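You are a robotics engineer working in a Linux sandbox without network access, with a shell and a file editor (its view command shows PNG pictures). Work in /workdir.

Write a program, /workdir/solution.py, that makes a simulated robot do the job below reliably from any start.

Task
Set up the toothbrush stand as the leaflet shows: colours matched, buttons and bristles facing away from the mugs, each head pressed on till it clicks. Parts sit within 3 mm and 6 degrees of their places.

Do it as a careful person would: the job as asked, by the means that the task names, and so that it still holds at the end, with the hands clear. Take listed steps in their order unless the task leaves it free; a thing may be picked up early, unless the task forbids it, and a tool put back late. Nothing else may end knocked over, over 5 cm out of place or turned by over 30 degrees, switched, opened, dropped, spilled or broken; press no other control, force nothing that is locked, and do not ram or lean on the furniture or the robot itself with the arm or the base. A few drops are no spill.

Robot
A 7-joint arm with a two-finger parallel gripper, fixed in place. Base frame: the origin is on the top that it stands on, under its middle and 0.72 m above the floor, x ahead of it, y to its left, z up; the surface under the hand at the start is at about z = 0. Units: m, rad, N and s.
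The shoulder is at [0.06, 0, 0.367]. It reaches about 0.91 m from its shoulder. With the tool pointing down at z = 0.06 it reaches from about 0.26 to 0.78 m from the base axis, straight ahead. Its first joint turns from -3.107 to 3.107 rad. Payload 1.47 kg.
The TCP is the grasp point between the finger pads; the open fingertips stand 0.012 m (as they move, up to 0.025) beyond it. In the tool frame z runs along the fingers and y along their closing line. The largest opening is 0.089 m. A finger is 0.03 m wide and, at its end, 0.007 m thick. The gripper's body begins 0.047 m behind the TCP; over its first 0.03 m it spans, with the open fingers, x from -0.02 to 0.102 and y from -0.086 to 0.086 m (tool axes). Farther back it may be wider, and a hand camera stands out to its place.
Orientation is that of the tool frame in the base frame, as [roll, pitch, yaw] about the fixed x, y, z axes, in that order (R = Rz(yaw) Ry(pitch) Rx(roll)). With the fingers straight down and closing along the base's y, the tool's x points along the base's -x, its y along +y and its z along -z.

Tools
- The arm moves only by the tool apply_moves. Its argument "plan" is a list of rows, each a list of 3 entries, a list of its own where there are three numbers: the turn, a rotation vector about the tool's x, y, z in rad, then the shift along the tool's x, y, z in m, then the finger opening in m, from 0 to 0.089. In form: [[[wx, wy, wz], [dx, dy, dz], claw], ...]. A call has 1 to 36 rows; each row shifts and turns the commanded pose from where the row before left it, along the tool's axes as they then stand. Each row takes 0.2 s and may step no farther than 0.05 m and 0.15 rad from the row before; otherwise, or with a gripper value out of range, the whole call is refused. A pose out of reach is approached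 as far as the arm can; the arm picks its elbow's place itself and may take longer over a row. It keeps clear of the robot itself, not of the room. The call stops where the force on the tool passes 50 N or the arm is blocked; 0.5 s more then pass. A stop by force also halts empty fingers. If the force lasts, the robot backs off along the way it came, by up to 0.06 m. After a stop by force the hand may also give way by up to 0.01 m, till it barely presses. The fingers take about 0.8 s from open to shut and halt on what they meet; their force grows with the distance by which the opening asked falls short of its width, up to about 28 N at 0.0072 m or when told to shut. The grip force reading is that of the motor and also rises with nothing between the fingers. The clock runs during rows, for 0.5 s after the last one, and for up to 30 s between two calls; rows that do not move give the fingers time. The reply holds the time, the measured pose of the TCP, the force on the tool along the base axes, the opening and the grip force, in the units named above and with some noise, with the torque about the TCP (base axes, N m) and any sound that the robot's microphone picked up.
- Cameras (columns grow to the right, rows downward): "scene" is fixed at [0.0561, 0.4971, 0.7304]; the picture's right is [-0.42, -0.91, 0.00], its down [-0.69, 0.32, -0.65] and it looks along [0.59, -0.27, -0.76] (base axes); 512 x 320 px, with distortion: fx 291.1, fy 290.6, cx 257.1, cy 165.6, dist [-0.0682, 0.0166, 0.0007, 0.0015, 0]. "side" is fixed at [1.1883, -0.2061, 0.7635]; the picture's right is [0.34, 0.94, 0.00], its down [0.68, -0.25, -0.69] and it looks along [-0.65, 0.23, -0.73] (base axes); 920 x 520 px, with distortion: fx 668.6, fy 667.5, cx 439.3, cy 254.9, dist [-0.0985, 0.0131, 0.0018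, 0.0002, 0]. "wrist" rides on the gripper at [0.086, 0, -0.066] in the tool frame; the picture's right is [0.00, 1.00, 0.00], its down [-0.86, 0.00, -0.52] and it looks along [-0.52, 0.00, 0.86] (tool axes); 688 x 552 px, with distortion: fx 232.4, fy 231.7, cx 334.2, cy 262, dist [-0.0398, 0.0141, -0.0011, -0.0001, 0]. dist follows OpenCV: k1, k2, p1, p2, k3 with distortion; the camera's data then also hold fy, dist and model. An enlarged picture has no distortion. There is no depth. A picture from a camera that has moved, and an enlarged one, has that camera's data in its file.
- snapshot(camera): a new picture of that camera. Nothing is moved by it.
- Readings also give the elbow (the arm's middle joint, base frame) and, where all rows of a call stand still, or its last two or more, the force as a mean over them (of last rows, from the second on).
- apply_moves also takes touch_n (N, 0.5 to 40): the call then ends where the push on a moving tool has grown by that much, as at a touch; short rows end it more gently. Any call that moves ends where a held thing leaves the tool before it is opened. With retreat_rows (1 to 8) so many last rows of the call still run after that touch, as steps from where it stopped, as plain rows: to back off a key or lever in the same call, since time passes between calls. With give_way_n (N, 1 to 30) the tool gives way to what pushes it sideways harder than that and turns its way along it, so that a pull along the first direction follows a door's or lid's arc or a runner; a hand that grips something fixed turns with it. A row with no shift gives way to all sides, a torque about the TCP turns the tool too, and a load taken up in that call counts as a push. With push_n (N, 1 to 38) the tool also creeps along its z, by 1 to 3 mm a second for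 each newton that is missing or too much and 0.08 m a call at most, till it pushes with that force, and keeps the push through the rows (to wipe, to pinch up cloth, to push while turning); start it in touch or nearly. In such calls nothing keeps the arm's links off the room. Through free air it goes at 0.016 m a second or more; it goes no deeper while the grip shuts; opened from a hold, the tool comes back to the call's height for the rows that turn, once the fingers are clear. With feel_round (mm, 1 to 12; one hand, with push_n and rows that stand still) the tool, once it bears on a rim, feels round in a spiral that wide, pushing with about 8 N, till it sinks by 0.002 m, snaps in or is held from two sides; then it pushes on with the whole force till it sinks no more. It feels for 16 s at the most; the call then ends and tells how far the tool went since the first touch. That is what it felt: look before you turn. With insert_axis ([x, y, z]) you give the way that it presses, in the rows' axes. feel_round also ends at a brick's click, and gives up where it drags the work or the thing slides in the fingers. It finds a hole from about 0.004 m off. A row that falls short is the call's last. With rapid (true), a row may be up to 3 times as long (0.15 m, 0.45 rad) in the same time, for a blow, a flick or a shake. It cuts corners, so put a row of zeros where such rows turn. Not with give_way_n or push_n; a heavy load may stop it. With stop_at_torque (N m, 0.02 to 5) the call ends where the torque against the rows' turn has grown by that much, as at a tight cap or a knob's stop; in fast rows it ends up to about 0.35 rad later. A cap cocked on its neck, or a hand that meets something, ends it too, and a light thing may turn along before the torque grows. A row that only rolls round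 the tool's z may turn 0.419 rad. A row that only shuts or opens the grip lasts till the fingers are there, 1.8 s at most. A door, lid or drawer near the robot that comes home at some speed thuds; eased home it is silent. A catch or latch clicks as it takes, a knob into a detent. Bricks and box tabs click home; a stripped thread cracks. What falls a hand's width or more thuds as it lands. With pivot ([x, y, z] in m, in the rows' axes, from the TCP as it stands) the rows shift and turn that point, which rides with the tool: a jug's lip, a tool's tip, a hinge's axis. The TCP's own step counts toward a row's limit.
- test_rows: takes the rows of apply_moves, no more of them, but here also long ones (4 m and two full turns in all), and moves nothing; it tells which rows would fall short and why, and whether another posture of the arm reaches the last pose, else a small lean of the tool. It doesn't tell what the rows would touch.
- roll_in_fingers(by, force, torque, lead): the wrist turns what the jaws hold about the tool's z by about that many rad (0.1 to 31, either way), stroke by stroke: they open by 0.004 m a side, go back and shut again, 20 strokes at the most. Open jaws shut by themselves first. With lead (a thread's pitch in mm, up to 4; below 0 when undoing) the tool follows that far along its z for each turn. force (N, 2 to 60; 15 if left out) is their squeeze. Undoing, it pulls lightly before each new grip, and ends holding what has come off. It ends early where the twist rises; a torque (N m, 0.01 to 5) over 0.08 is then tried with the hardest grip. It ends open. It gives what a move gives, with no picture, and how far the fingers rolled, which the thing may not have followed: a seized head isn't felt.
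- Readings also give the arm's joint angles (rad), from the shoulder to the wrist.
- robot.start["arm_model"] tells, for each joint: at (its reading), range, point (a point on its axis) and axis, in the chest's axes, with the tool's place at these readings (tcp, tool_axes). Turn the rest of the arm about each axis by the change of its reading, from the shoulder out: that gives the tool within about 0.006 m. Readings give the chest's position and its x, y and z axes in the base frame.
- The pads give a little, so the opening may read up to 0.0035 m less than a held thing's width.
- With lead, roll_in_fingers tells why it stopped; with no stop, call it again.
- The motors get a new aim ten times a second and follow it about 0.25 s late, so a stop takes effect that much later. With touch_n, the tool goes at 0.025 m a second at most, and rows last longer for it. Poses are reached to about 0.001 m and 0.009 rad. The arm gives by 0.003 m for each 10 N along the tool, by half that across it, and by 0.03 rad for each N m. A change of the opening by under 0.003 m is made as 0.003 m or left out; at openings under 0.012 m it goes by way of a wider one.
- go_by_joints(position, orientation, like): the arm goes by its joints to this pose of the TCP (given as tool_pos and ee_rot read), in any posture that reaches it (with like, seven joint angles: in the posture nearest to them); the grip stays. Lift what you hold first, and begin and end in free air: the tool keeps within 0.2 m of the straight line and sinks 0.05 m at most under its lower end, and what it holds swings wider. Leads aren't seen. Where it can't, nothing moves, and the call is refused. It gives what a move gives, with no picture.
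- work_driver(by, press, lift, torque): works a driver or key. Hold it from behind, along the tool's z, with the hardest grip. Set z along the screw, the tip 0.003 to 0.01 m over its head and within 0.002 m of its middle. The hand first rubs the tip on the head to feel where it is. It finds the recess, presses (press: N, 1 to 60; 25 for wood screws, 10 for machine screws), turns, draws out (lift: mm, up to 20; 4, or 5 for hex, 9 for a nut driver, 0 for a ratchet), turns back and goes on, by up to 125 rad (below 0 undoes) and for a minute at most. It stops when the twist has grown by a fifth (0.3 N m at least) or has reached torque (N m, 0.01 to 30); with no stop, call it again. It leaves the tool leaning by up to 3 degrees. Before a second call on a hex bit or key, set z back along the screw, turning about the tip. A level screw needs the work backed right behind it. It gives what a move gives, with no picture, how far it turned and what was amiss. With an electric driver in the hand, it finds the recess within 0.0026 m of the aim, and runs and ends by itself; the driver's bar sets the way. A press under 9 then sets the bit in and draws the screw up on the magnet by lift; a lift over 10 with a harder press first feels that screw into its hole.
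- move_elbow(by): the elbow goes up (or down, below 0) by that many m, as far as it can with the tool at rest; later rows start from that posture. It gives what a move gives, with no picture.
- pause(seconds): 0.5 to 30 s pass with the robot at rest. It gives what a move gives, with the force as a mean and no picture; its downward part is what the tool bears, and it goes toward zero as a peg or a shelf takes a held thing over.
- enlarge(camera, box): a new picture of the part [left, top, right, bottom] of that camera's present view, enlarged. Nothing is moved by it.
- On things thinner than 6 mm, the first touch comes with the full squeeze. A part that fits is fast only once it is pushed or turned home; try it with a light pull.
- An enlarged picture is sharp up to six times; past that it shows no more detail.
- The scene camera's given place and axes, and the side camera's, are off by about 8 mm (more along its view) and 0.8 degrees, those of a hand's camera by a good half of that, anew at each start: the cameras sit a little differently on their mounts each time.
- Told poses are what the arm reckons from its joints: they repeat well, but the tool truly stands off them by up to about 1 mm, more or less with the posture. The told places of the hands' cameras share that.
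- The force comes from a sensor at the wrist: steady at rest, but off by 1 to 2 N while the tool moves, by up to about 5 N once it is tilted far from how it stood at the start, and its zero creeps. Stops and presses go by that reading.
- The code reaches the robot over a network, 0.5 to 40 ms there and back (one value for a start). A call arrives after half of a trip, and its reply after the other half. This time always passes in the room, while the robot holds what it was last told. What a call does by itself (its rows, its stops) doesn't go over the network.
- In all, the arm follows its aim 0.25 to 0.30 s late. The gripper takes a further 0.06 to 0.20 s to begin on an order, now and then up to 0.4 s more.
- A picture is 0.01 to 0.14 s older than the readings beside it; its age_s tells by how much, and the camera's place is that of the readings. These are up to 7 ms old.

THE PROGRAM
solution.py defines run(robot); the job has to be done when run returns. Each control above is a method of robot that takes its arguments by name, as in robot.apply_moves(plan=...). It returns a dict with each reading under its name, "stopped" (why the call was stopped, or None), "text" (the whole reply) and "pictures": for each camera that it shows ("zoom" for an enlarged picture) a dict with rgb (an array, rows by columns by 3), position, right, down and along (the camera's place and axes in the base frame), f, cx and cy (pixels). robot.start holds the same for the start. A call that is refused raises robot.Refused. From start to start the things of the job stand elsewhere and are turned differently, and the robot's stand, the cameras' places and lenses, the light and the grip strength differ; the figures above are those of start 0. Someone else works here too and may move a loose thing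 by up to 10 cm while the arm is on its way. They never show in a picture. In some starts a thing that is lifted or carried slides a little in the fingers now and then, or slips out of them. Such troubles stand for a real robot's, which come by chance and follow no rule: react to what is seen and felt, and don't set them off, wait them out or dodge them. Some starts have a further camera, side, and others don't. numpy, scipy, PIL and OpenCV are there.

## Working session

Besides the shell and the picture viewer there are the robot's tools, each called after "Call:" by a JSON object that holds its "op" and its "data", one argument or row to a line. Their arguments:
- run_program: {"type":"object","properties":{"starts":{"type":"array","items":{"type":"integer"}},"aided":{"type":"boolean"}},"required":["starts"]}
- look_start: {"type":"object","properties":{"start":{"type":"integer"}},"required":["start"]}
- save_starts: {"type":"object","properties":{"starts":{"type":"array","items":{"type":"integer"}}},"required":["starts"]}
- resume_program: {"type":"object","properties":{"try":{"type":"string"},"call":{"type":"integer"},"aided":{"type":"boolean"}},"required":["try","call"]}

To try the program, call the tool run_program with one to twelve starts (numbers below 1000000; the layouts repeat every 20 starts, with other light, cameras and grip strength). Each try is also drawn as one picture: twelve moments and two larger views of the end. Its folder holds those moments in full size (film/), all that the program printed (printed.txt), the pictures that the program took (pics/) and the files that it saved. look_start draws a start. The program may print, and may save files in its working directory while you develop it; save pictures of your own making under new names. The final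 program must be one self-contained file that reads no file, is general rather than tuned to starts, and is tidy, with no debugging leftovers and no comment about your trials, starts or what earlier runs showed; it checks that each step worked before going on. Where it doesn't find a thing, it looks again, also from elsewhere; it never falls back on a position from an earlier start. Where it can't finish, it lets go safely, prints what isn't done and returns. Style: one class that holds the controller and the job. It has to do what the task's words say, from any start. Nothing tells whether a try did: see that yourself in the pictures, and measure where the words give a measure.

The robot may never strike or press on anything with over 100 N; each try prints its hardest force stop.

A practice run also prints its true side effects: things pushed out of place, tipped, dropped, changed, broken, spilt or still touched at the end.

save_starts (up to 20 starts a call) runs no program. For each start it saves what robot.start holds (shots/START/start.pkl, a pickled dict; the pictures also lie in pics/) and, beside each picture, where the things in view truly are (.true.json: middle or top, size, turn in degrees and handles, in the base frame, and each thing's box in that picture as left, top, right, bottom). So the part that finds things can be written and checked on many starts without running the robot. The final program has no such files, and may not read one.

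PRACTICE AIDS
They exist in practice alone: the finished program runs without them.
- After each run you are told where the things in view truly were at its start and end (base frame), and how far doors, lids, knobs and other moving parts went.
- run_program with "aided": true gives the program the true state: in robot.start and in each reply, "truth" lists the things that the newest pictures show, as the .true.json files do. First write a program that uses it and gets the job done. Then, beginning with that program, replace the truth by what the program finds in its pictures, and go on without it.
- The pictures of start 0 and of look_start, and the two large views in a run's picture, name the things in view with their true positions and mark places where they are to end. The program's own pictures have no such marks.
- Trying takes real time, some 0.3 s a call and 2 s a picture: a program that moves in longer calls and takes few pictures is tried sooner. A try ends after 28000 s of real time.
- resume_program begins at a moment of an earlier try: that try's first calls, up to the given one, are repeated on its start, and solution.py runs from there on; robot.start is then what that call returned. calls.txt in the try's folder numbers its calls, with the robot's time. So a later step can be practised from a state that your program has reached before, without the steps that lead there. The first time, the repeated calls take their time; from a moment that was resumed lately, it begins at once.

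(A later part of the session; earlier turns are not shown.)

```bash
cd /workdir && cat src/g_job.py
```

```text
    # Taking a part

    def check_round(self):
        """Look whether the parts in view are still in their places."""
        view = self.look()
        for thing in self.others(self.stand, self.held):
            others = self.others(thing)
            if is_gone(view, thing, others) and quality([self.close_up(thing)], thing, others) < 0.6:
                self.forget(thing)
                raise Setback(f"the {thing.name} is not where it was")

    def sight(self, thing, closely):
        """Fit a part that is to be taken to an enlarged picture; False if it was far from where it was thought."""
        before, others, sigma = thing.pose, self.others(thing), self.freedom(thing)
        view = self.close_up(thing)
        if closely or sigma is FALLEN:
            score = fit([view], thing, 0.3 * sigma * [1, 1, 1, 1, 1, thing.kind in ("tube", "handle")], others)
        else:
            score = fit_freely([view], thing, sigma, others)
        spin = yaw_of(inverse(before) @ thing.pose)
        thing.pose = thing.pose @ upright(0, 0, 0, wrap(spin, PERIOD[thing.kind]) - spin)
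        dbg('sight', thing.name, round(score, 2), show(thing.pose), dbg_diff(thing.pose, before)); dbg_draw(view, [thing], others, 'sight')  #DBG
        if score < 0.8:
            thing.pose = before
        if score < (0.25 if closely else 0.6):
            thing.failed += [self.tool] * (sigma is FALLEN)
            self.forget(thing, mistaken=True)
            raise Setback(f"the {thing.name} is not where it was")
        return is_near(before, thing.pose, 5 * MM, 6 * DEG)

    @staticmethod
    def above(thing, tool):
        """The tool pose raised till the fingertips are well over the part."""
        tips = carry(tool, [(x, 0, 0.026) for x in (-0.015, 0.015)])[:, 2].min()
        return raised(tool, max(0.045, skin(thing)[:, 2].max() + 0.02 - tips))

    def approach(self, plan):
        """Go above the part and look; False if it stands otherwise than the plan took it to."""
        thing = plan.thing
        self.grip, hover = opened(plan.width), self.above(thing, thing.pose @ plan.grasp)
        self.travel(hover)
        if not self.just_looked:
            self.check_round()
        self.just_looked = False
        self.move(hover, step=0.02)
        return self.sight(thing, closely=False)

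    def grasp(self, plan):
        """Lower the open fingers round the part and close them."""
        thing = plan.thing
        self.grip, tool = opened(plan.width), thing.pose @ plan.grasp
        self.move(self.above(thing, tool))
        if self.move(tool, step=4 * MM, touch_n=5) and self.tool[2, 3] > tool[2, 3] + 2.5 * MM:
            thing.failed.append(tool)
            raise Setback(f"the hand met something on its way down to the {thing.name}")
        least = self.tool[2, 3] + MM if self.reply["stopped"] else 0
        self.sight(thing, closely=True)
        tool = thing.pose @ plan.grasp
        tool = raised(tool, max(0, least - tool[2, 3]))
        if least or not is_near(self.tool, tool, MM, 2 * DEG):
            self.move(tool, step=2 * MM)
        self.set_grip(0)
        if not self.holds() or abs(self.opening - plan.width) > max(5 * MM, plan.width / 4):
            thing.failed.append(tool)
            self.set_grip(opened(plan.width))
            raise Setback(f"the fingers did not close on the {thing.name} as they should")
        self.held, self.in_hand = thing, inverse(self.tool) @ thing.pose
        if thing.kind == "tube":
            thing.shape = squashed(thing.shape, self.in_hand[1, :3], 0.87)

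    def pick(self, plan):
        thing = plan.thing
        self.grasp(plan)
        lift = 0.035 if thing.kind == "head" else 0.022 + ENTRY[thing.kind] * bool(thing.seat)
        thing.seat, thing.clicked = None, False
        self.move(raised(self.tool, lift), step=6 * MM)
        self.see_load()

    def see_load(self):
        """Measure how the held part sits in the fingers; it may have slid or swung."""
        thing, known = self.held, self.tool @ self.in_hand
        thing.pose = known
        view, others = self.close_up(thing), self.others(thing)
        about = self.tool @ frame(None, (0, 0, fingertip(self.opening) - 8 * MM))
        sigma = np.array(IN_HAND[thing.kind]) * [MM, MM, MM, DEG, DEG, DEG]
        first = fit([view], thing, sigma, others, about, reach=(4 if thing.kind == "tube" else 2) * MM)
        best, best_pose = first, thing.pose if first > 0.7 else known
        for slide, swing in product((0, 4, 8, *range(14, 60, 7)), (0, -6, 6, -13, 13)):
            if best > 1.2 or slide * MM > HEIGHT[thing.kind] * 0.6:
                break
            thing.pose = raised(twisted(known, np.array([0, 0, 0, 0, swing * DEG, 0]), about), -slide * MM)
            score = fit([view], thing, sigma, others, about)
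            if score > max(best, first + 0.2, 0.9):
                best, best_pose = score, thing.pose
        thing.pose = best_pose
        dbg('load', thing.name, round(first, 2), round(best, 2), show(thing.pose), 'change', dbg_diff(inverse(self.tool) @ thing.pose, self.in_hand)); dbg_draw(view, [thing], others, 'load')  #DBG
        if best < 0.5:
            raise Setback(f"the {thing.name} is not seen as it should be in the fingers")
        self.in_hand = inverse(self.tool) @ thing.pose

    # Setting it down

    def see_seat(self, thing, seat):
        """Fit what takes the part to an enlarged picture."""
        self.stand.pose, thing.pose = self.surveyed, self.tool @ self.in_hand
        if thing.kind in ("ring", "head"):
            target, pose = self.part("handle", seat), self.seat_pose("handle", seat)
            target.pose = pose @ upright(0, 0, 0, yaw_of(target.pose) - yaw_of(pose))
            view = self.look(skin(target)[skin_of("handle", seat)[:, 2] > 0.05])
        else:
            target = self.stand
            view = self.look(skin(target)[np.linalg.norm(skin(target) - thing.pose[:3, 3], axis=1) < 0.13])
        before = target.pose
        score = fit([view], target, STEADY, self.others(target), reach=2.5 * MM)
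        dbg('seat', target.name, round(score, 2), show(target.pose), 'change', dbg_diff(target.pose, before)); dbg_draw(view, [target], self.others(target), 'seat')  #DBG
        if score < 0.9:
            target.pose = before
            if target is not self.stand:
                self.judge(target, view)
                if not self.is_in_seat(target):
                    target.done = False
                    raise Setback(f"the {target.name} leans in its socket")
            elif score < 0.3:
                self.doubtful = True
                raise Setback("the stand is not where it was")

    def goal_of(self, plan):
        """Where the part is to stand, by the latest fit of its seat."""
        if not plan.seat:
            return plan.goal
        pose = self.seat_pose(plan.thing.kind, plan.seat)
        return pose @ upright(0, 0, 0, yaw_of(plan.goal) - yaw_of(pose))

    def follow_load(self, plan):
        """See the load, and make sure that the hand still has room at the goal."""
        self.see_load()
        thing, grasp = plan.thing, inverse(self.in_hand)
        if plan.seat and not self.placing(thing, grasp, plan.width, [(plan.seat, self.goal_of(plan))]):
            raise Setback(f"the {thing.name} has slid too far in the fingers")

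    def put(self, plan):
        """Bring the held part to its goal, feel that it is down, and let go."""
        thing, entry = plan.thing, ENTRY[plan.thing.kind] * bool(plan.seat)
        threaded = plan.seat and thing.kind in ("ring", "head")

        def tool(height):
            return raised(self.goal_of(plan), height) @ inverse(self.in_hand)

        def gap():
            return (self.tool @ self.in_hand)[2, 3] - self.goal_of(plan)[2, 3]

        self.travel(tool(entry + 0.022))
        self.follow_load(plan)
        for nudge in np.array([(0, 0), (0, 0), (1, 0), (-1, 0), (0, 1), (0, -1), (2, 0), (-2, 0)]) * MM:
            self.move(raised(self.tool, max(0, entry + 6 * MM - gap())), raised(tool(0), max(gap(), entry + 6 * MM)),
                      tool(entry + 6 * MM), step=8 * MM)
            if plan.seat:
                self.see_seat(thing, plan.seat)
            self.follow_load(plan)
            aside = self.tool[:3, :2] @ nudge * [1, 1, 0]
            self.move(shifted(tool(entry + 3 * MM), aside), step=2 * MM)
            met = self.move(shifted(tool(entry - 1.5 * MM), aside), step=MM, touch_n=4)
            dbg('entry', dbg_diff(self.tool, tool(entry)))  #DBG
            if not met:
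                self.move(shifted(tool(-3 * MM), aside), step=MM, touch_n=6 if threaded else 4)
            dbg('down', dbg_diff(self.tool, tool(0)))  #DBG
            if plan.seat and thing.kind == "head" and gap() < entry - 2 * MM:
                self.push(thing, shifted(tool(0), aside), 10, until=4 * MM)
            if gap() > 1.5 * MM:
                self.see_load()
            if not plan.seat or thing.clicked or gap() < (entry - 7 * MM if threaded else entry / 2):
                break
        else:
            thing.failed.append(self.tool)
            raise Setback(f"the {thing.name} does not go in")
        self.let_go()
        thing.seat = plan.seat
        self.settle(thing)
        self.move(self.above(thing, self.tool), step=0.01)

    def let_go(self):
        """Open the fingers wider than all of the part that they will pass on their way up."""
        thing, self.held = self.held, None
        thing.pose, thing.shape = self.tool @ self.in_hand, shape_of(thing.kind, thing.colour)
        passed = skin(thing)[:, 2] > lowest(hand_shape(round(self.opening, 3))[:2], self.tool)
        width = 2 * abs(skin(thing, self.in_hand)[passed, 1]).max(initial=self.opening / 2)
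        self.set_grip(width + (16 if thing.kind == "head" else 9) * MM)

    def stroke(self, tool, by):
        """A short vertical move that also brings the hand, which gives under load, back to the line of `tool`."""
        self.move(raised(tool, self.tool[2, 3] - tool[2, 3] + by), step=2 * MM, touch_n=20)
        dbg('stroke', self.force - self.unloaded, dbg_diff(self.tool, tool))  #DBG
        return self.force[2] - self.unloaded[2]

    def push(self, head, tool, most, until, ease=True):
        """Push a head down till it clicks, the force reaches `most` or the hand is within `until` of `tool`."""
        force = self.force[2] - self.unloaded[2]
        while force < most and self.tool[2, 3] > tool[2, 3] + until:
            force = self.stroke(tool, -2.5 * MM)
            if "snap" in self.reply["text"] or "click" in self.reply["text"]:
                head.clicked = True
                break
        if ease:
            self.ease(tool)

    def ease(self, tool):
        for _ in range(10):
            force = self.force[2] - self.unloaded[2]
            if force < 4:
                break
            self.stroke(tool, min(4 * MM, 0.5 * MM * force))
        self.stroke(tool, 0)

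    # Finishing it

    def judge(self, thing, view):
        """Fit a part that is in its seat to an enlarged picture."""
        others, seat, found = self.others(thing), self.seat_pose(thing.kind, thing.seat), []
        home, *rest = poses_in_seat(thing.kind, seat @ upright(0, 0, 0, yaw_of(thing.pose) - yaw_of(seat)))
        likely = [home, raised(home, thing.pose[2, 3] - home[2, 3]), thing.pose]
        sigma = SEATED * [1, 1, 1, 1, 1, thing.kind not in ROUND]
        for starts in (likely, rest):
            for thing.pose in starts:
                found.append((fit([view], thing, sigma, others, reach=3 * MM) - 0.04 * min(len(found), 3), thing.pose))
            score, thing.pose = max(found, key=lambda entry: entry[0])
            if score > 1:
                break
        else:
            best, turned = thing.pose, fit_freely([view], thing, SEATED, others) - 0.15
            score, thing.pose = (turned, thing.pose) if turned > max(score, 0.95) else (score, best)
        dbg('placed', thing.name, [round(f[0], 2) for f in found], round(score, 2), show(thing.pose), dbg_diff(thing.pose, seat)); dbg_draw(view, [thing], others, 'placed')  #DBG
        if score < 0.7:
            self.forget(thing, mistaken=True)
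            raise Setback(f"the {thing.name} did not stay in its place")

    def is_in_seat(self, thing):
        if not thing.seat:
            return False
        miss = inverse(self.seat_pose(thing.kind, thing.seat)) @ thing.pose
        if thing.kind == "head":
            return miss[2, 3] < ENTRY["head"] - 7 * MM
        middle = UP * HEIGHT[thing.kind] / 2
        return np.linalg.norm(carry(miss, middle) - middle) < 2.8 * MM and tilt_of(miss) < 4 * DEG

    def misturn(self, thing):
        return 0 if thing.kind in ROUND else wrap(yaw_of(thing.pose) - yaw_of(self.stand.pose), PERIOD[thing.kind])

    def twist(self, plan, target):
        """Turn a part in its seat, or a handle by its head; a head turns alone where it presses its handle down."""
        thing = plan.thing
        self.grasp(plan)
        tool, axis = self.tool, frame(None, thing.pose[:3, 3])
        angle = wrap(self.wrist_turn(tool) + self.misturn(target)) - self.wrist_turn(tool)
        if target is not thing:
            angle = np.clip(self.misturn(target), -25 * DEG, 25 * DEG)
            target.pose = target.pose @ upright(0, 0, 0, -angle)
            self.move(raised(tool, 1.5 * MM))
        elif thing.kind == "head":
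            # A head that has clicked is stiff to turn, and the pads give.
            angle += 3.5 * DEG * np.sign(angle) * thing.clicked
            self.push(thing, tool, 10, until=-6 * MM, ease=False)
        rise = self.tool[2, 3] - tool[2, 3]
        self.move(*(twisted(tool, np.r_[0, 0, rise, -UP * angle * share], axis) for share in np.linspace(0.2, 1, 5)))
        self.ease(twisted(tool, np.r_[0, 0, 0, -UP * angle], axis))
        self.let_go()
        self.move(self.above(thing, self.tool), step=0.01)

    def press(self, head):
        """Press a head home with the shut fingertips on its top."""
        seat = self.seat_pose("head", head.seat)
        top = carry(seat, UP * HEIGHT["head"])
        headings = np.arange(0, 360, 30) * DEG
        tools = [frame(pointing(yaw_of(seat) + heading, 0), top + UP * (fingertip(0) + MM)) for heading in headings]
        costs = self.reach_costs(tools, 0.04)[0] + np.cos(headings) ** 2 + [
            0.1 * abs(self.wrist_turn(tool) - self.wrist_turn(self.tool)) for tool in tools]
        tool, gap = tools[np.argmin(costs)], head.pose[2, 3] - seat[2, 3]
        self.grip = 0
        self.travel(raised(tool, gap + 0.015))
        self.move(raised(tool, gap + 5 * MM), step=5 * MM)
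        if not self.move(raised(tool, -3 * MM), step=MM, touch_n=3):
            self.forget(head)
            raise Setback("the head is not on its handle")
        self.push(head, tool, 43, until=-4 * MM)
        head.pose = raised(head.pose, self.tool[2, 3] - tool[2, 3] - gap)
        head.clicked |= self.tool[2, 3] - tool[2, 3] < 2 * MM
        self.move(raised(self.tool, 0.01), step=4 * MM)
        self.grip = 0.04
        self.move(raised(self.tool, 0.015))

    def finish(self, plan):
        """From above a part in its seat: look, then turn or press it till it is right."""
        thing = plan.thing
        for allowed in np.array([2.2, 2.5, 3, 3.5, 4]) * DEG:
            self.judge(thing, self.close_up(thing))
            if not self.is_in_seat(thing):
                return
            below = self.beneath(thing, thing.seat) if thing.clicked else []
            askew = [part for part in below if abs(self.misturn(part)) > ASKEW]
            if abs(self.misturn(thing)) > (ASKEW - 0.5 * DEG if thing.clicked else allowed):
                askew.insert(0, thing)
            if askew and np.linalg.norm(turn_between(self.tool, thing.pose @ plan.grasp)) > 20 * DEG:
                return
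            if askew:
                self.twist(plan, askew[0])
            elif thing.kind == "head" and not thing.clicked:
                self.press(thing)
            else:
                thing.done = True
                dbg('RESULT', thing.name, thing.seat)  #DBG
                return

    # The job

    def carry_out(self, plan):
        thing = plan.thing
        dbg('PLAN', thing.name, plan.seat, round(plan.cost, 1), dbg_grasp(plan.grasp), show(plan.goal))  #DBG
        thing.tries += 1
        if not self.approach(plan):
            return
        if not self.is_in_seat(thing):
            self.pick(plan)
            self.put(plan)
        if thing.seat:
            self.finish(plan)
        else:
            self.sight(thing, closely=False)

    def free_hand(self, at_once):
        """Stand what the hand holds on a free spot, or `at_once` on what is under it, and go straight up."""
        thing = self.held
        if thing and not self.holds():
            self.let_go()
            self.forget(thing)
            self.robot.pause(seconds=3)
        elif thing and thing.seat:
            self.let_go()
        elif thing:
            thing.pose = self.tool @ self.in_hand
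            goals = self.goals_aside(thing, tilt_of(thing.pose) * is_lying(thing))
            if plan := not at_once and self.placing(thing, inverse(self.in_hand), self.opening, goals):
                self.move(raised(self.tool, ENTRY[thing.kind] + 0.04), step=4 * MM)
                self.travel(raised(plan.goal @ plan.grasp, 0.06))
            self.move(raised(self.tool, -0.25), step=2 * MM, touch_n=4)
            self.let_go()
            self.forget(thing)
        self.raise_elbow()
        self.move(raised(self.tool, np.clip(0.3 - self.tool[2, 3], 0, 0.1)), step=0.01)

    def work(self):
        """Make move after move till a last look over everything shows nothing left to do."""
        setbacks, checked = 0, False
        while setbacks < 6:
            try:
                if setbacks:
                    self.free_hand(at_once=setbacks > 1)
                if self.doubtful or self.lost():
                    self.look_over()
                    self.doubtful, self.just_looked = False, True
                setbacks = 0
                if plan := self.next_plan():
                    checked = False
                    self.carry_out(plan)
                elif checked:
                    return
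                else:
                    checked = self.doubtful = True
            except Setback as setback:
                print(setback)
                dbg('SETBACK', setback)  #DBG
                setbacks += 1
        raise RuntimeError("too many setbacks in a row")

    def run(self):
        try:
            self.survey()
            self.work()
        except (RuntimeError, Setback, self.robot.Refused) as error:
            print(f"Stopping: {error}")
            with suppress(Setback, self.robot.Refused):
                self.free_hand(at_once=True)
        left = [thing.name for thing in self.things if not thing.done] if self.things else ["all of it"]
        print(f"Not done: {', '.join(left)}" if left else "The stand is set up.")
```

```bash
cd /workdir && cat lg.py ds.py && cat src/a_shapes.py
```

```text
import sys,re
run,a,b=sys.argv[1],int(sys.argv[2]),int(sys.argv[3]); full=len(sys.argv)>4
for l in open(f'runs/{run}/log.txt'):
    m=re.match(r'\[\d+\|c(\d+)\]',l)
    if not m or not a<=int(m[1])<=b or '   .' in l: continue
    if '   >' in l and not full: continue
    print(re.sub(r' q \[[^]]*\]','',l.rstrip()).replace("{'touch_n': ","t").replace('-0.0,','0,').replace('0.0,','0,')[:170])
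import sys,cv2,numpy as np
from dev import tile
ims=[]; run=None
for a in sys.argv[3:]:
    if 'start' in a: run=a
    else: ims.append(cv2.imread(f'runs/{run}/d{int(a):03d}.jpg'))
tile(ims,int(sys.argv[1]),'v/o.png',int(sys.argv[2]))
"""Set up the toothbrush stand in the leaflet's order: mugs, toothpaste, handles, rings, heads.

Every part is a few convex solids whose outlines are fitted to the pictures of the hand camera.
A part's frame has its origin in the middle of its foot and z up; buttons and bristles face -y.
The stand's frame has x along the row, toward the toothpaste, and y toward the mugs.
"""
from contextlib import suppress
from functools import lru_cache
from itertools import permutations, product
from types import SimpleNamespace

import cv2
import numpy as np
from scipy.spatial import ConvexHull, cKDTree
from scipy.spatial.transform import Rotation

MM = 0.001
DEG = np.pi / 180
UP = np.array([0.0, 0.0, 1.0])
OPEN = 0.089
TRIES = 8
ASKEW = 4.7 * DEG

COLOURS = ("blue", "pink", "green", "yellow")
ORDER = ("mug", "tube", "handle", "ring", "head")
# Hue from and to (degrees), least saturation, and least saturation under a sheen, after white balance.
HUES = {"blue": (200, 240, 0.30, 0.12), "pink": (318, 368, 0.22, 0.10), "green": (75, 140, 0.28, 0.12),
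        "yellow": (36, 64, 0.50, 0.17), "teal": (148, 198, 0.28, 0.12)}

PLATE = 18 * MM
ROW = (-105 * MM, -35 * MM, 35 * MM, 105 * MM)
PAD_Y = 65 * MM
CUP = (163 * MM, 58 * MM)
SHOULDER, NECK, SHAFT = 122 * MM, 132 * MM, 151 * MM
HEIGHT = {"mug": 72 * MM, "tube": 120 * MM, "handle": SHAFT, "ring": 10 * MM, "head": 76 * MM}
# The turn about its axis after which a part looks the same again.
PERIOD = {"mug": 15 * DEG, "tube": np.pi, "handle": 2 * np.pi, "ring": 15 * DEG, "head": 2 * np.pi}
ROUND = ("mug", "ring")


def frame(axes=None, origin=(0, 0, 0)):
    pose = np.eye(4)
    if axes is not None:
        pose[:3, :3] = axes
    pose[:3, 3] = origin
    return pose


def turn(vector):
    return cv2.Rodrigues(np.asarray(vector, float))[0]


def turn_between(a, b):
    """Rotation vector, in the outer axes, that takes pose a to pose b."""
    return Rotation.from_matrix(b[:3, :3] @ a[:3, :3].T).as_rotvec()


def is_near(a, b, shift, angle):
    return np.linalg.norm(a[:3, 3] - b[:3, 3]) < shift and np.linalg.norm(turn_between(a, b)) < angle


def upright(x, y, z, yaw=0.0):
    return frame(turn(UP * yaw), (x, y, z))


def shifted(pose, by):
    return frame(pose[:3, :3], pose[:3, 3] + by)


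def raised(pose, by):
    return shifted(pose, UP * by)


def leaning(pose, angle):
    """The pose tipped about its origin toward every side."""
    return [pose @ frame(turn(turn(UP * side * DEG) @ [angle, 0, 0])) for side in range(0, 360, 30)]


def twisted(pose, twist, about):
    """The pose after a shift and a turn (six numbers) in the frame `about`."""
    return about @ frame(turn(twist[3:]), twist[:3]) @ inverse(about) @ pose


def inverse(pose):
    return frame(pose[:3, :3].T, -pose[:3, :3].T @ pose[:3, 3])


def carry(pose, points):
    return np.asarray(points) @ pose[:3, :3].T + pose[:3, 3]


def wrap(angle, period=2 * np.pi):
    return (angle + period / 2) % period - period / 2


def yaw_of(pose):
    return np.arctan2(pose[1, 0] - pose[0, 1], pose[0, 0] + pose[1, 1])


def tilt_of(pose):
    return np.arccos(np.clip(pose[2, 2], -1, 1))


def heading_of(tool):
    return np.arctan2(tool[1, 1], tool[0, 1]) - np.pi / 2


def pointing(heading, lean):
    """Tool axes with the camera looking toward `heading` and the fingers swung that way by `lean`."""
    return turn(UP * heading) @ np.diag([-1.0, 1.0, -1.0]) @ turn([0, -lean, 0])


def solid(paint, points_mm, traced=True):
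    points = np.asarray(points_mm, float) * MM
    hull = ConvexHull(points)
    middle = (points.min(0) + points.max(0)) / 2
    return SimpleNamespace(paint=paint, traced=traced and paint != "red", points=points[hull.vertices],
                           faces=points[hull.simplices], planes=np.unique(hull.equations.round(7), axis=0),
                           middle=middle, radius=np.linalg.norm(points - middle, axis=1).max())


def oval(half_x, half_y, z, at=(0, 0), count=32):
    angle = np.arange(count) * 2 * np.pi / count
    return np.c_[at[0] + half_x * np.cos(angle), at[1] + half_y * np.sin(angle), np.full(count, z)]


def lathe(paint, *profile, at=(0, 0), traced=True):
    return solid(paint, np.vstack([oval(r, r, z, at) for r, z in profile]), traced)


def block(paint, xs, ys, zs, traced=True):
    return solid(paint, list(product(xs, ys, zs)), traced)


def rounded_block(paint, xs, ys, zs, radius):
    ball = np.array([p for p in product((-1, 0, 1), repeat=3) if any(p)], float)
    ball *= radius / np.linalg.norm(ball, axis=1, keepdims=True)
    corners = product(*[(low + radius, high - radius) for low, high in (xs, ys, zs)])
    return solid(paint, np.vstack([ball + corner for corner in corners]))


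def tube_part(paint, *heights):
    return solid(paint, np.vstack([oval(13.1 + 0.074 * z, 0.6 + 14.3 * max(0, 1 - ((z - 20) / 93) ** 2.15), z)
                                   for z in heights]))


@lru_cache(maxsize=None)
def shape_of(kind, colour):
    """The solids of a part, in millimetres; the stand's colour is that of its four places."""
    if kind == "mug":
        return [lathe(colour, (28.35, 0), (24.5, 70), (22.5, 72))]
    if kind == "ring":
        return [lathe(colour, (9.2, 0), (9.8, 0.6), (9.8, 9.4), (9.2, 10))]
    if kind == "tube":
        return [lathe("teal", (15.1, 0), (15.1, 20)), tube_part("white", 20, 34), tube_part("red", 34, 39),
                tube_part("teal", 39, 48, 57.5), tube_part("white", 57.5, 72, 86, 100, 113),
                tube_part("white", 113, 119.8), tube_part("dark", 119.8, 120)]
    if kind == "handle":
        rim = oval(5.2, 8.7, 0)
        rim[:, 2] = -np.sqrt(13.7 ** 2 - rim[:, 0] ** 2)
        button = np.vstack([rim, oval(4.8, 8.05, -14)])[:, [0, 2, 1]] + [0, 0, 78]
        return [lathe("white", (12.7, 0), (13.6, 1), (13.6, 26)),
                lathe(colour, (13.65, 26), (13.65, 58)),
                lathe("white", (13.6, 58), (13.6, 88), (10.8, 121), (10, 122)),
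                lathe("white", (5.1, 122), (5.1, 131.4), (4.5, 132)),
                lathe("steel", (3, 132), (3, 149.5), (1.8, 151)),
                solid(colour, button)]
    if kind == "head":
        return [lathe("white", (6.8, 0), (7.25, 0.5), (7.25, 18), (3.8, 40)),
                lathe("white", (3.8, 40), (3.4, 53)),
                rounded_block("white", (-5.9, 5.9), (-2.5, 2.85), (52, 76), 2.3),
                block("white", (-4.1, 4.1), (-11.1, -2.5), (54.4, 63.3)),
                block("teal", (-4.1, 4.1), (-11.1, -2.5), (63.3, 66.4)),
                block("white", (-4.1, 4.1), (-11.1, -2.5), (66.4, 74.5))]
    solids = [block("white", (-145, 189), (-25, 101), (-18, 0), traced=False),
              lathe("white", (19.5, 0), (19.5, 14), at=np.divide(CUP, MM), traced=False)]
    for x, paint in zip(np.divide(ROW, MM), colour):
        solids.append(lathe(paint, (23.65, 0), (22.25, 7.2), at=(x, PAD_Y / MM)))
        solids.append(lathe(paint, (17.9, 0), (17.9, 21.4), (17.2, 22.1), at=(x, 0)))
    return solids


def squashed(shape, across, share):
    """The solids pressed together to this share of their size along the direction `across`."""
    scale = np.eye(3) - (1 - share) * np.outer(across, across)
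    return [solid(body.paint, body.points @ scale / MM) for body in shape]


def fingertip(opening):
    """How far the fingertips stand beyond the TCP; they swing on links as they close."""
    return np.sqrt(0.055 ** 2 - (opening / 2 - 0.009) ** 2) - 0.030


@lru_cache(maxsize=None)
def hand_shape(opening):
    """The solids of the gripper in the tool frame, the two pads first."""
    tip, half = fingertip(opening) / MM, opening / 2 / MM
    pad = [*product((-13, 13), (0, 7), (1,)), *product((-15, 15), (0, 8), (-3,)), *product((-15, 15), (0, 10), (-37,))]
    knuckle = [*product((-14, 14), (4, 14), (-16,)), *product((-14, 14), (4, 27), (-46,)),
               *product((-15, 15), (10, 41), (-62,))]
    link = [*product((-15, 15), (10, 41), (-62,)), *product((-15, 15), (30 - half, 55 - half), (-95 - tip,))]
    fingers = [solid("hand", (np.array(points) + [0, half, tip]) * [1, side, 1])
               for points in (pad, knuckle, link) for side in (-1, 1)]
    return fingers + [solid("hand", [*product((-20, 20), (-36, 36), (-45,)), *product((-21, 21), (-54, 54), (-60,)),
                                     *product((-38, 38), (-45, 45), (-150,))]),
                      block("hand", (-57, -30), (-22, 22), (-130, -81))]


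CAMERA_BODY = [solid("hand", [(x, y, z) for x, z in ((74, -71), (94, -59), (108, -82), (88, -94)) for y in (-18, 18)]),
               solid("hand", [*product((20,), (-6, 6), (-125, -105)), *product((75,), (-6, 6), (-92, -72))])]


def spread_over(solids, gap):
    """Points spread over the solids' surfaces."""
    points = []
    for face in np.concatenate([body.faces for body in solids]):
        count = int(np.ptp(face, axis=0).max() / gap) + 1
        a, b = np.triu_indices(count + 1)
        points.append(np.c_[a, b - a, count - b] @ face / count)
    points = np.vstack(points)
    points = points[np.argsort(-np.hypot(points[:, 0], points[:, 1]) - points[:, 2])]
    return points[np.unique((points // gap).astype(int), axis=0, return_index=True)[1]]


@lru_cache(maxsize=None)
def skin_of(kind, colour):
    return spread_over(shape_of(kind, colour), (8 if kind == "stand" else 4) * MM)


@lru_cache(maxsize=None)
def hand_skin(opening):
    return spread_over(hand_shape(opening) + CAMERA_BODY, 8 * MM)


def skin(thing, pose=None):
    return carry(thing.pose if pose is None else pose, skin_of(thing.kind, thing.colour))


def distance_to(solids, points):
    """A lower bound of the least distance from the points to the solids."""
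    least = np.inf
    for body in solids:
        near = points[np.linalg.norm(points - body.middle, axis=1) < body.radius + 0.05]
        if len(near):
            least = min(least, (near @ body.planes[:, :3].T + body.planes[:, 3]).max(1).min())
    return least


def lowest(solids, pose):
    return min(carry(pose, body.points)[:, 2].min() for body in solids)


def new_thing(kind, colour, pose=None):
    return SimpleNamespace(kind=kind, colour=colour, pose=pose, shape=shape_of(kind, colour),
                           name=f"{colour} {kind}" if colour in COLOURS else kind, seat=None,
                           done=False, clicked=False, tries=0, failed=[])


def tipped(thing, tilt):
    """The part's pose after it is swung about its middle to this tilt."""
    hinge, half = np.cross(thing.pose[:3, 2], UP) + [1e-9, 0, 0], UP * HEIGHT[thing.kind] / 2
    axes = turn(hinge / np.linalg.norm(hinge) * (tilt_of(thing.pose) - tilt)) @ thing.pose[:3, :3]
    return frame(axes, carry(thing.pose, half) - axes @ half)


def is_lying(thing):
    return tilt_of(thing.pose) > 35 * DEG
```

```bash
cd /workdir && python lg.py 025_start510 415 730 2>&1 | cut -c1-200 | head -170
```

```text
[755|c416] entry d[0.1, -0.2, -1.3] r[0, -0.1, 0.2]
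[758|c417] down d[0.3, -0.6, 12.4] r[-0.3, -0.3, 0.3]
[759|c418] stroke [-0.1  0.3  5.5] d[0.2, -0.3, 11.9] r[0.5, 0, -0.2]
[760|c419] stroke [-0.1  0.   8.9] d[0.3, 0.1, 11.3] r[-0.3, 0, -0.3]
[761|c420] stroke [-0.4  0.7 11.6] d[0.5, -0.9, 10.4] r[0, 0.1, 0.2]
[763|c421] stroke [ 0.2 -0.6  4.7] d[-0.8, 1.4, 10.9] r[0.1, 0.2, 0.3]
[764|c422] stroke [ 0.2 -0.3  2.5] d[-0.6, 1.0, 11.8] r[0.1, 0.1, -0.4]
[765|c423] stroke [0.  0.4 3. ] d[-0.5, -0.3, 11.7] r[-0.1, -0.3, 0.2]
[765|c424] load head 1.02 1.02 (329.3,-276.1,169.4) yaw 90.1 tilt 0.4 change d[0.1, 0.3, -0.1] r[0.2, 0.2, -0.0]
[772|c427] placed head [0.51, 0.59, 0.47, 0.4, 0.28, 0.47, 0.44, 0.11, 0.19, 0.05, 0.14, 0.85, 1.31, 0.68, 0.49, 0.28] 1.31 (328.9,-275.5,171.2) yaw 100.5 tilt 8.7 d[-0.4
[772|c427] PLAN head green 0.2 lean 0.1 heading 120 (329.3,-275.5,157.6) yaw 89.9 tilt 0.0
[776|c431] sight head 1.6 (328.9,-275.2,170.8) yaw 100.7 tilt 8.6 d[0, 0.3, -0.4] r[0, 0.2, 0.2]
[783|c434] sight head 1.16 (329.1,-275.5,171.1) yaw 100.7 tilt 9.3 d[0.3, -0.3, 0.3] r[0.5, -0.5, -0.0]
[788|c438] load head 1.07 1.07 (329.5,-275.3,206.1) yaw 100.7 tilt 9.4 change d[0.3, -0.3, -0.1] r[-0.1, 0.2, -0.0]
[792|c440] load head 1.04 1.04 (329.3,-275.2,221.9) yaw 89.8 tilt 0.2 change d[0, 0, -0.0] r[0, 0, -0.0]
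[796|c442] seat green handle 1.57 (328.9,-275.4,25.6) yaw 90.2 tilt 0.0 change d[-0.3, -1.0, -0.4] r[0, 0, 0.1]
[796|c443] load head 1.04 1.04 (328.8,-274.7,183.0) yaw 89.9 tilt 0.3 change d[0.1, 0, 0.0] r[0, 0.1, -0.0]
[802|c445] entry d[0, -0.5, -1.2] r[0.2, 0.1, -0.1]
[805|c446] down d[0.2, -1.8, 12.2] r[0.1, 0, -0.0]
[806|c447] stroke [ 0.4 -0.6  5.3] d[0.6, 0.1, 11.7] r[0.1, 0, -0.1]
[807|c448] stroke [0.3 0.2 8.6] d[0.3, -0.5, 11.2] r[0, -0.2, 0.0]
[808|c449] stroke [-0.2  0.1 11.5] d[0.8, -0.2, 10.2] r[-0.4, 0.1, 0.0]
[810|c450] stroke [ 0.4 -0.5  5.4] d[-0.9, 1.0, 10.7] r[0, -0.1, 0.1]
[811|c451] stroke [ 0.2 -0.4  3.1] d[-0.7, 0.9, 11.8] r[0.1, 0, 0.1]
[812|c452] stroke [0.4 0.1 2.9] d[-0.6, -0.4, 11.7] r[0.1, 0, 0.1]
[812|c453] load head 1.07 1.07 (328.4,-275.4,169.3) yaw 90.0 tilt 0.2 change d[0.2, -0.3, 0.1] r[0, 0.1, -0.0]
[818|c456] placed head [0.26, 0.3, 0.31, 0.21, 0.21, 0.36, 0.38, 0.68, 0.64, 0.42, 0.27, 0.31, 0.12, 0.07, 0.04, 0.38] 0.68 (328.9,-276.0,170.8) yaw 107.8 tilt 6.7 d[0, -
[818|c456] SETBACK the head did not stay in its place
[848|c473] stand 0.9315028695229807
[848|c473] still there blue mug 1.55 d[-0.1, 0.1, -0.3] r[0.1, 0, -0.0]
[848|c473] still there pink mug 1.48 d[0.1, -0.1, 0.3] r[0.1, 0, -0.0]
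[848|c473] still there green mug 1.51 d[-0.1, 0.9, -0.2] r[-0.5, -0.1, 0.0]
[848|c473] still there yellow mug 1.73 d[-0.1, 0.8, 0.1] r[-0.1, -0.1, 0.0]
[848|c473] still there blue handle 1.56 d[-0.7, 0.4, -0.2] r[0, 0, 0.2]
[848|c473] still there pink handle 1.58 d[-0.7, 0.3, 0.2] r[-0.1, 0.1, 1.0]
[848|c473] still there green handle 1.4 d[-0.4, 0, 0.1] r[-0.1, -0.1, -0.7]
[848|c473] still there yellow handle 1.46 d[0.4, 0.2, 0.6] r[-0.1, 0, 0.3]
[848|c473] still there blue ring 1.82 d[-0.9, 0.9, -0.1] r[-0.1, -0.1, 0.0]
[848|c473] still there pink ring 1.83 d[-0.5, 0.9, 0.2] r[0, 0, -0.0]
[848|c473] still there green ring 1.65 d[-0.9, 0.6, 0.0] r[-0.1, -0.1, 0.0]
[848|c473] still there yellow ring 1.83 d[0.1, 0.6, 0.9] r[0, -0.1, 0.0]
[848|c473] still there tube 1.05 d[-0.1, 0.1, 0.7] r[-0.5, 0.1, -1.0]
[848|c473] still there head 1.51 d[-0.2, 0.1, 0.6] r[0.3, 0.2, -1.2]
[848|c473] still there head 1.21 d[-0.1, 0.5, 0.8] r[0.5, 0.3, 1.3]
[848|c473] still there head 0.71 d[0, 1.0, -0.5] r[-0.2, 0.1, -0.0]
[848|c473] search head None 0.55 None
[896|c481] search head None 0.55 None
[943|c490] search head None 0.62 None
[989|c499] search head None 0.72 None
[1042|c508] search head None 0.76 (442.2,-477.2,9.3) yaw -98.1 tilt 89.8
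[1090|c516] study head 0.07 (442.8,-469.4,9.4) yaw -96.0 tilt 85.9 lowest 0.0021822952227230994
[1114|c525] search head green 1.16 (329.1,-276.1,171.7) yaw 103.8 tilt 8.2
[1114|c525] PLAN head green 0.1 lean -0.0 heading 60 (328.9,-275.4,157.6) yaw 89.9 tilt 0.0
[1148|c528] sight head 1.19 (328.4,-276.2,171.9) yaw 105.7 tilt 8.2 d[-0.7, -0.1, 0.2] r[0.8, 0.3, 1.9]
[1155|c531] sight head 1.05 (328.5,-276.0,172.0) yaw 105.7 tilt 7.9 d[0.1, 0.2, 0.1] r[-0.1, -0.4, 0.0]
[1160|c535] load head 1.09 1.09 (329.3,-275.4,206.5) yaw 105.6 tilt 7.5 change d[0.2, -0.7, 0.2] r[0.4, 0.2, 0.1]
[1164|c537] load head 0.94 0.94 (328.4,-275.6,221.7) yaw 90.3 tilt 0.3 change d[0.2, 0.3, 0.2] r[-0.1, -0.1, -0.1]
[1168|c539] seat green handle 1.56 (328.3,-275.8,25.6) yaw 90.0 tilt 0.0 change d[-0.9, -1.4, -0.4] r[0, 0, -0.2]
[1168|c540] load head 0.99 0.99 (328.6,-274.7,183.5) yaw 89.7 tilt 0.3 change d[0.1, -0.1, -0.4] r[0.1, 0, 0.0]
[1174|c542] entry d[-0.1, -0.2, -1.0] r[0, -0.3, -0.1]
[1176|c543] down d[0.6, -1.0, 12.9] r[0.1, -0.3, -0.1]
[1178|c544] stroke [ 0.1 -0.6  5.4] d[0.2, 0.2, 12.6] r[0, 0, -0.2]
[1179|c545] stroke [-0.2  0.4  8.1] d[0.4, -0.7, 11.7] r[-0.2, -0.1, 0.3]
[1180|c546] stroke [-0.2  0.3 10.9] d[0.6, -0.8, 11.2] r[0.2, -0.1, -0.2]
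[1181|c547] stroke [ 0.3 -0.2  4.5] d[-1.5, 1.2, 11.8] r[0.1, 0.2, 0.3]
[1182|c548] stroke [ 0.1 -0.3  3. ] d[-0.1, 0.4, 12.2] r[0, 0, -0.2]
[1183|c549] stroke [ 0.  -0.3  2.9] d[0.2, 0.1, 12.5] r[-0.1, 0, 0.2]
[1183|c550] load head 1.0 1.0 (328.6,-275.7,169.9) yaw 90.1 tilt 0.2 change d[0, -0.1, 0.3] r[-0.1, -0.2, -0.1]
[1186|c552] seat green handle 1.54 (328.3,-275.7,25.6) yaw 89.9 tilt 0.0 change d[-0.9, -1.3, -0.4] r[0, 0, -0.1]
[1186|c553] load head 1.01 1.01 (327.5,-274.9,181.5) yaw 89.7 tilt 0.3 change d[-0.1, 0, 0.1] r[0.1, 0, 0.0]
[1192|c555] entry d[0.2, 0.4, -2.2] r[-0.1, -0.2, -0.2]
[1195|c556] down d[1.1, -0.4, 12.9] r[0.1, 0.3, -0.2]
[1196|c557] stroke [0.4 0.1 5.4] d[0.1, -0.4, 12.3] r[-0.2, -0.4, 0.4]
[1197|c558] stroke [ 0.4 -0.3  8.3] d[0.3, -0.1, 11.5] r[0.1, -0.2, -0.1]
[1198|c559] stroke [-0.1  0.5 11.1] d[0.7, -0.6, 10.9] r[0, 0, -0.0]
[1200|c560] stroke [ 0.8 -0.4  5.8] d[-0.6, 0.8, 11.2] r[0.1, 0.3, -0.0]
[1201|c561] stroke [ 0.5 -0.1  2.5] d[-0.7, 0.7, 12.3] r[0.2, 0.5, -0.0]
[1202|c562] stroke [ 0.3 -0.3  2.8] d[-0.4, 0.5, 12.3] r[0, 0, 0.1]
[1202|c563] load head 1.04 1.04 (328.1,-275.2,170.1) yaw 90.0 tilt 0.1 change d[0.2, 0, -0.2] r[-0.1, -0.1, -0.0]
[1205|c565] seat green handle 1.58 (328.1,-275.7,25.6) yaw 89.7 tilt 0.0 change d[-1.1, -1.4, -0.4] r[0, 0, -0.2]
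[1205|c566] load head 0.94 0.94 (328.3,-276.4,182.6) yaw 89.4 tilt 0.3 change d[-0.1, 0.1, -0.2] r[0, 0, 0.0]
[1210|c568] entry d[0.5, 0.1, -1.0] r[0.1, 0.1, 0.0]
[1212|c569] down d[1.4, -1.1, 13.2] r[-0.1, 0, -0.0]
[1214|c570] stroke [-0.1 -0.4  5.5] d[0.1, 0.7, 12.6] r[-0.2, -0.2, -0.0]
[1215|c571] stroke [-0.1  0.4  8.6] d[0.6, -0.5, 11.9] r[0.1, 0, 0.1]
[1216|c572] stroke [-0.5  0.4 10.4] d[0.7, -0.7, 11.5] r[0.1, -0.1, -0.0]
[1217|c573] stroke [ 0.5 -0.2  4.6] d[-1.3, 1.4, 11.7] r[0.3, 0, -0.0]
[1219|c574] stroke [ 0.5 -0.2  2.5] d[-0.8, 0.4, 12.7] r[-0.3, 0.1, -0.0]
[1220|c575] stroke [-0.3 -0.1  2.5] d[0.5, 0.1, 12.9] r[-0.2, 0.2, -0.0]
[1220|c576] load head 0.93 0.93 (329.5,-276.3,170.2) yaw 89.8 tilt 0.4 change d[0.2, 0, 0.4] r[-0.1, 0.1, 0.0]
[1223|c578] seat green handle 1.56 (328.2,-275.6,25.7) yaw 89.6 tilt 0.0 change d[-1.0, -1.2, -0.3] r[0, 0, -0.1]
[1223|c579] load head 0.99 0.99 (328.1,-275.3,181.7) yaw 89.8 tilt 0.2 change d[-0.1, 0, -0.3] r[0.1, 0, 0.0]
[1228|c581] entry d[-0.5, 0, -0.3] r[-0.3, 0.1, 0.4]
[1230|c582] down d[-0.3, 0.3, 18.7] r[-0.1, -0.3, 0.4]
[1230|c583] load head 0.84 0.84 (328.1,-275.3,176.4) yaw 90.3 tilt 0.4 change d[0.1, -0.1, 0.0] r[0, 0, 0.0]
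[1233|c585] seat green handle 1.51 (328.2,-275.6,25.7) yaw 89.5 tilt 0.0 change d[-1.0, -1.2, -0.3] r[0, 0, -0.1]
[1233|c586] load head 1.0 1.0 (327.5,-275.0,183.0) yaw 89.7 tilt 0.3 change d[-0.3, 0.2, -0.3] r[-0.2, -0.1, 0.1]
[1238|c588] entry d[-0.6, -0.9, -0.2] r[0.1, -0.4, -0.2]
[1240|c589] down d[-0.3, -1.1, 19.0] r[0.2, -0.3, -0.2]
[1240|c590] load head 0.98 0.98 (328.6,-276.6,176.1) yaw 89.6 tilt 0.7 change d[0.5, -0.2, 0.7] r[0.3, 0.2, 0.1]
[1243|c592] seat green handle 1.5 (328.5,-275.7,25.7) yaw 89.5 tilt 0.0 change d[-0.7, -1.3, -0.3] r[0, 0, -0.0]
[1243|c593] load head 0.94 0.94 (326.8,-275.1,182.5) yaw 90.0 tilt 0.2 change d[-0.2, 0, -0.3] r[0.1, 0, 0.1]
[1249|c595] entry d[0.9, 0.6, -1.7] r[0.3, -0.1, -0.3]
[1251|c596] down d[1.3, 0.2, 13.3] r[0.1, -0.2, -0.3]
[1252|c597] stroke [-0.1 -0.7  5.5] d[0.9, 0, 12.5] r[-0.1, -0.1, 0.0]
[1254|c598] stroke [ 0.2 -0.4  8.6] d[0.4, -0.9, 12.0] r[-0.2, -0.1, 0.1]
[1255|c599] stroke [ 0.3 -1.1 10.4] d[0.1, 0.1, 10.8] r[0.1, 0.2, 0.0]
[1256|c600] stroke [ 0.3 -0.7  4.6] d[-1.5, 1.1, 11.2] r[0.1, 0, 0.0]
[1257|c601] stroke [-0.1 -0.6  2.6] d[0.4, 0.4, 12.3] r[0.1, 0.2, -0.1]
[1258|c602] stroke [ 0.2 -0.5  2.5] d[-0.1, 0.4, 12.2] r[0.1, 0.2, -0.0]
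[1258|c603] load head 0.88 0.88 (328.4,-274.3,170.0) yaw 89.7 tilt 0.2 change d[-0.3, 0.2, -0.2] r[-0.1, 0, 0.1]
[1262|c605] seat green handle 1.55 (328.6,-275.5,25.7) yaw 89.4 tilt 0.0 change d[-0.7, -1.2, -0.3] r[0, 0, -0.1]
[1262|c606] load head 0.94 0.94 (328.4,-276.0,181.3) yaw 89.6 tilt 0.5 change d[0.2, 0, 0.4] r[0.1, 0.1, 0.1]
[1267|c608] entry d[2.2, -1.6, -0.5] r[0, 0.1, 0.3]
[1267|c608] down d[2.2, -1.6, 18.5] r[0, 0.1, 0.3]
[1267|c609] load head 0.97 0.97 (330.6,-277.1,176.4) yaw 90.1 tilt 0.2 change d[0, 0, -0.3] r[-0.2, -0.1, 0.1]
[1270|c611] seat green handle 1.53 (328.4,-275.2,25.7) yaw 89.3 tilt 0.0 change d[-0.8, -0.8, -0.3] r[0, 0, -0.1]
[1270|c612] load head 0.93 0.93 (328.8,-275.4,182.5) yaw 90.0 tilt 0.1 change d[-0.2, -0.2, 0.5] r[0.1, 0, 0.1]
[1276|c614] entry d[-1.0, 0.9, -0.9] r[-0.1, -0.2, 0.1]
[1277|c615] down d[-0.6, 0.4, 18.2] r[-0.3, -0.4, 0.1]
[1277|c616] load head 0.97 0.97 (328.2,-275.3,176.1) yaw 89.9 tilt 0.5 change d[0.3, 0.2, -0.2] r[-0.1, 0, 0.0]
[1277|c616] SETBACK the head does not go in
[1325|c637] stand 0.9542714634452981
[1325|c637] still there blue mug 1.58 d[0.1, 0.1, -0.7] r[0.1, 0.1, -0.0]
[1325|c637] still there pink mug 1.56 d[0.5, -0.2, -0.1] r[-0.1, -0.2, 0.0]
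[1325|c637] still there green mug 1.46 d[0.3, 0.8, -0.5] r[-0.6, -0.2, 0.0]
[1325|c637] still there yellow mug 1.78 d[0.1, 0.9, -0.2] r[-0.1, 0, 0.0]
[1325|c637] still there blue handle 1.58 d[-0.5, 0.5, -0.6] r[0.1, -0.1, 0.2]
[1325|c637] still there pink handle 1.56 d[-0.4, 0.3, -0.2] r[0, 0, 1.0]
[1325|c637] still there green handle 1.56 d[0.4, 0.3, -0.1] r[-0.1, 0, 0.2]
[1325|c637] still there yellow handle 1.5 d[0.5, 0.3, 0.4] r[-0.1, 0.1, 0.3]
[1325|c637] still there blue ring 1.83 d[-0.8, 0.8, -0.5] r[-0.1, 0, 0.0]
[1325|c637] still there pink ring 1.74 d[-0.2, 1.0, -0.1] r[-0.1, 0, 0.0]
[1325|c637] still there green ring 1.85 d[-0.3, 1.0, -0.2] r[0, -0.1, -0.0]
[1325|c637] still there yellow ring 1.83 d[0.3, 0.6, 0.6] r[0, -0.1, 0.0]
[1325|c637] still there tube 1.23 d[0.2, 0.2, 0.4] r[-0.5, -0.1, -0.7]
[1325|c637] still there head 1.55 d[-0.3, -0.1, 0.1] r[0.1, 0.2, -0.9]
[1325|c637] still there head 1.2 d[0.2, 0.5, 0.4] r[0.4, 0.2, 0.3]
[1325|c637] still there head 0.69 d[0.2, 1.0, -0.8] r[-0.2, 0.1, -0.0]
[1325|c637] search head None 1.32 (469.5,-308.3,8.0) yaw 102.3 tilt 0.0
[1325|c637] search head None 1.08 (440.7,-589.7,8.0) yaw 114.9 tilt 0.0
[1325|c637] PLAN head green 0.2 lean 0.1 heading 120 (328.3,-275.2,157.7) yaw 89.9 tilt 0.0
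[1341|c640] sight head 1.72 (470,-308.7,8.0) yaw 101.0 tilt 0.0 d[0.5, -0.4, -0.0] r[0, 0, -1.3]
[1347|c643] sight head 0.97 (470.9,-308.1,8.0) yaw 101.0 tilt 0.0 d[1.0, 0.5, -0.0] r[0, 0, 0.0]
[1352|c647] load head 0.93 0.93 (470.8,-308.5,42.3) yaw 101.3 tilt 0.7 change d[-0.5, 0.6, 0.6] r[-0.3, 0.7, -0.3]
[1358|c649] load head 0.92 0.92 (328.4,-275.7,222.0) yaw 90.0 tilt 0.2 change d[-0.6, 0.2, 0.2] r[-0.1, 0.4, -0.2]
[1361|c651] seat green handle 1.59 (329.2,-275.1,25.7) yaw 89.5 tilt 0.0 change d[0, -0.8, -0.3] r[0, 0, 0.1]
[1361|c652] load head 0.99 0.99 (328.3,-275.0,182.4) yaw 90.1 tilt 0.6 change d[0.3, -0.1, 0.1] r[0.1, 0.3, -0.1]
[1366|c654] entry d[0.1, 0.1, -1.3] r[0, 0.2, -0.3]
[1369|c655] down d[0.6, -0.9, 12.4] r[-0.2, 0, -0.3]
[1370|c656] stroke [-0.3  0.3  5.5] d[0.2, -0.3, 11.7] r[-0.3, 0, 0.2]
[1371|c657] stroke [-0.5  0.1  8.1] d[0.5, 0.1, 11.2] r[0, -0.4, 0.2]
[1373|c658] stroke [-0.3  0.5 11.6] d[0.7, -0.6, 10.3] r[0.2, -0.1, -0.1]
[1374|c659] stroke [ 0.  -0.2  4.9] d[-1.3, 0.9, 10.6] r[0.2, 0.3, -0.0]
[1375|c660] stroke [ 0.1 -0.1  2.8] d[-0.5, 0.5, 11.9] r[0.1, 0.3, -0.0]
[1376|c661] stroke [0.2 0.  3.1] d[-0.3, 0.3, 11.9] r[-0.1, -0.2, 0.0]
[1376|c662] load head 0.99 0.99 (329.1,-275.1,169.5) yaw 90.0 tilt 0.4 change d[0.1, 0.2, 0.1] r[0, 0.3, -0.1]
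[1382|c665] placed head [0.43, 0.35, 0.31, 0.33, 0.23, 0.38, 1.21, 0.58, 0.52, 0.36, 0.24, 0.23, 0.2, 0.17, 0.15, 0.31] 1.21 (328.9,-275.4,171.5) yaw 99.8 tilt 8.5 d[-0.3
[1382|c665] PLAN head green 0.2 lean 0.1 heading 120 (329.1,-275.2,157.7) yaw 89.9 tilt 0.0
[1387|c669] sight head 1.43 (329.2,-275.2,171.5) yaw 99.0 tilt 8.5 d[0.3, 0.1, -0.0] r[-0.1, -0.2, -0.8]
[1394|c672] sight head 0.94 (329.2,-275.2,171.4) yaw 99.0 tilt 8.0 d[0, 0, -0.1] r[0.3, -0.3, 0.0]
[1397|c675] load head 0.83 0.83 (329.3,-275.1,206.5) yaw 99.0 tilt 7.7 change d[-0.1, -0.1, -0.0] r[0, 0.3, -0.0]
[1401|c677] load head 0.96 0.96 (328.9,-275.4,222.3) yaw 90.1 tilt 0.7 change d[-0.2, -0.2, 0.1] r[0, 0.2, -0.1]
[1406|c679] seat green handle 1.57 (329.0,-275.1,25.6) yaw 89.6 tilt 0.0 change d[-0.3, -0.7, -0.4] r[0, 0, 0.1]
[1406|c680] load head 0.97 0.97 (327.9,-274.9,182.0) yaw 89.7 tilt 0.3 change d[0.2, -0.1, 0.2] r[0, 0.2, 0.0]
[1410|c682] entry d[0.5, -0.1, -1.4] r[0, 0.2, -0.2]
[1413|c683] down d[0.5, -0.3, 12.7] r[-0.2, -0.1, -0.3]
[1414|c684] stroke [-0.1  0.3  5.5] d[0.7, -0.3, 12.0] r[-0.2, -0.1, 0.3]
[1416|c685] stroke [ 0.3 -0.1  8.3] d[0.7, -0.1, 11.3] r[0.1, -0.1, 0.3]
[1417|c686] stroke [-0.1  0.5 12.2] d[0.7, -0.5, 10.3] r[-0.2, -0.4, -0.2]
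```

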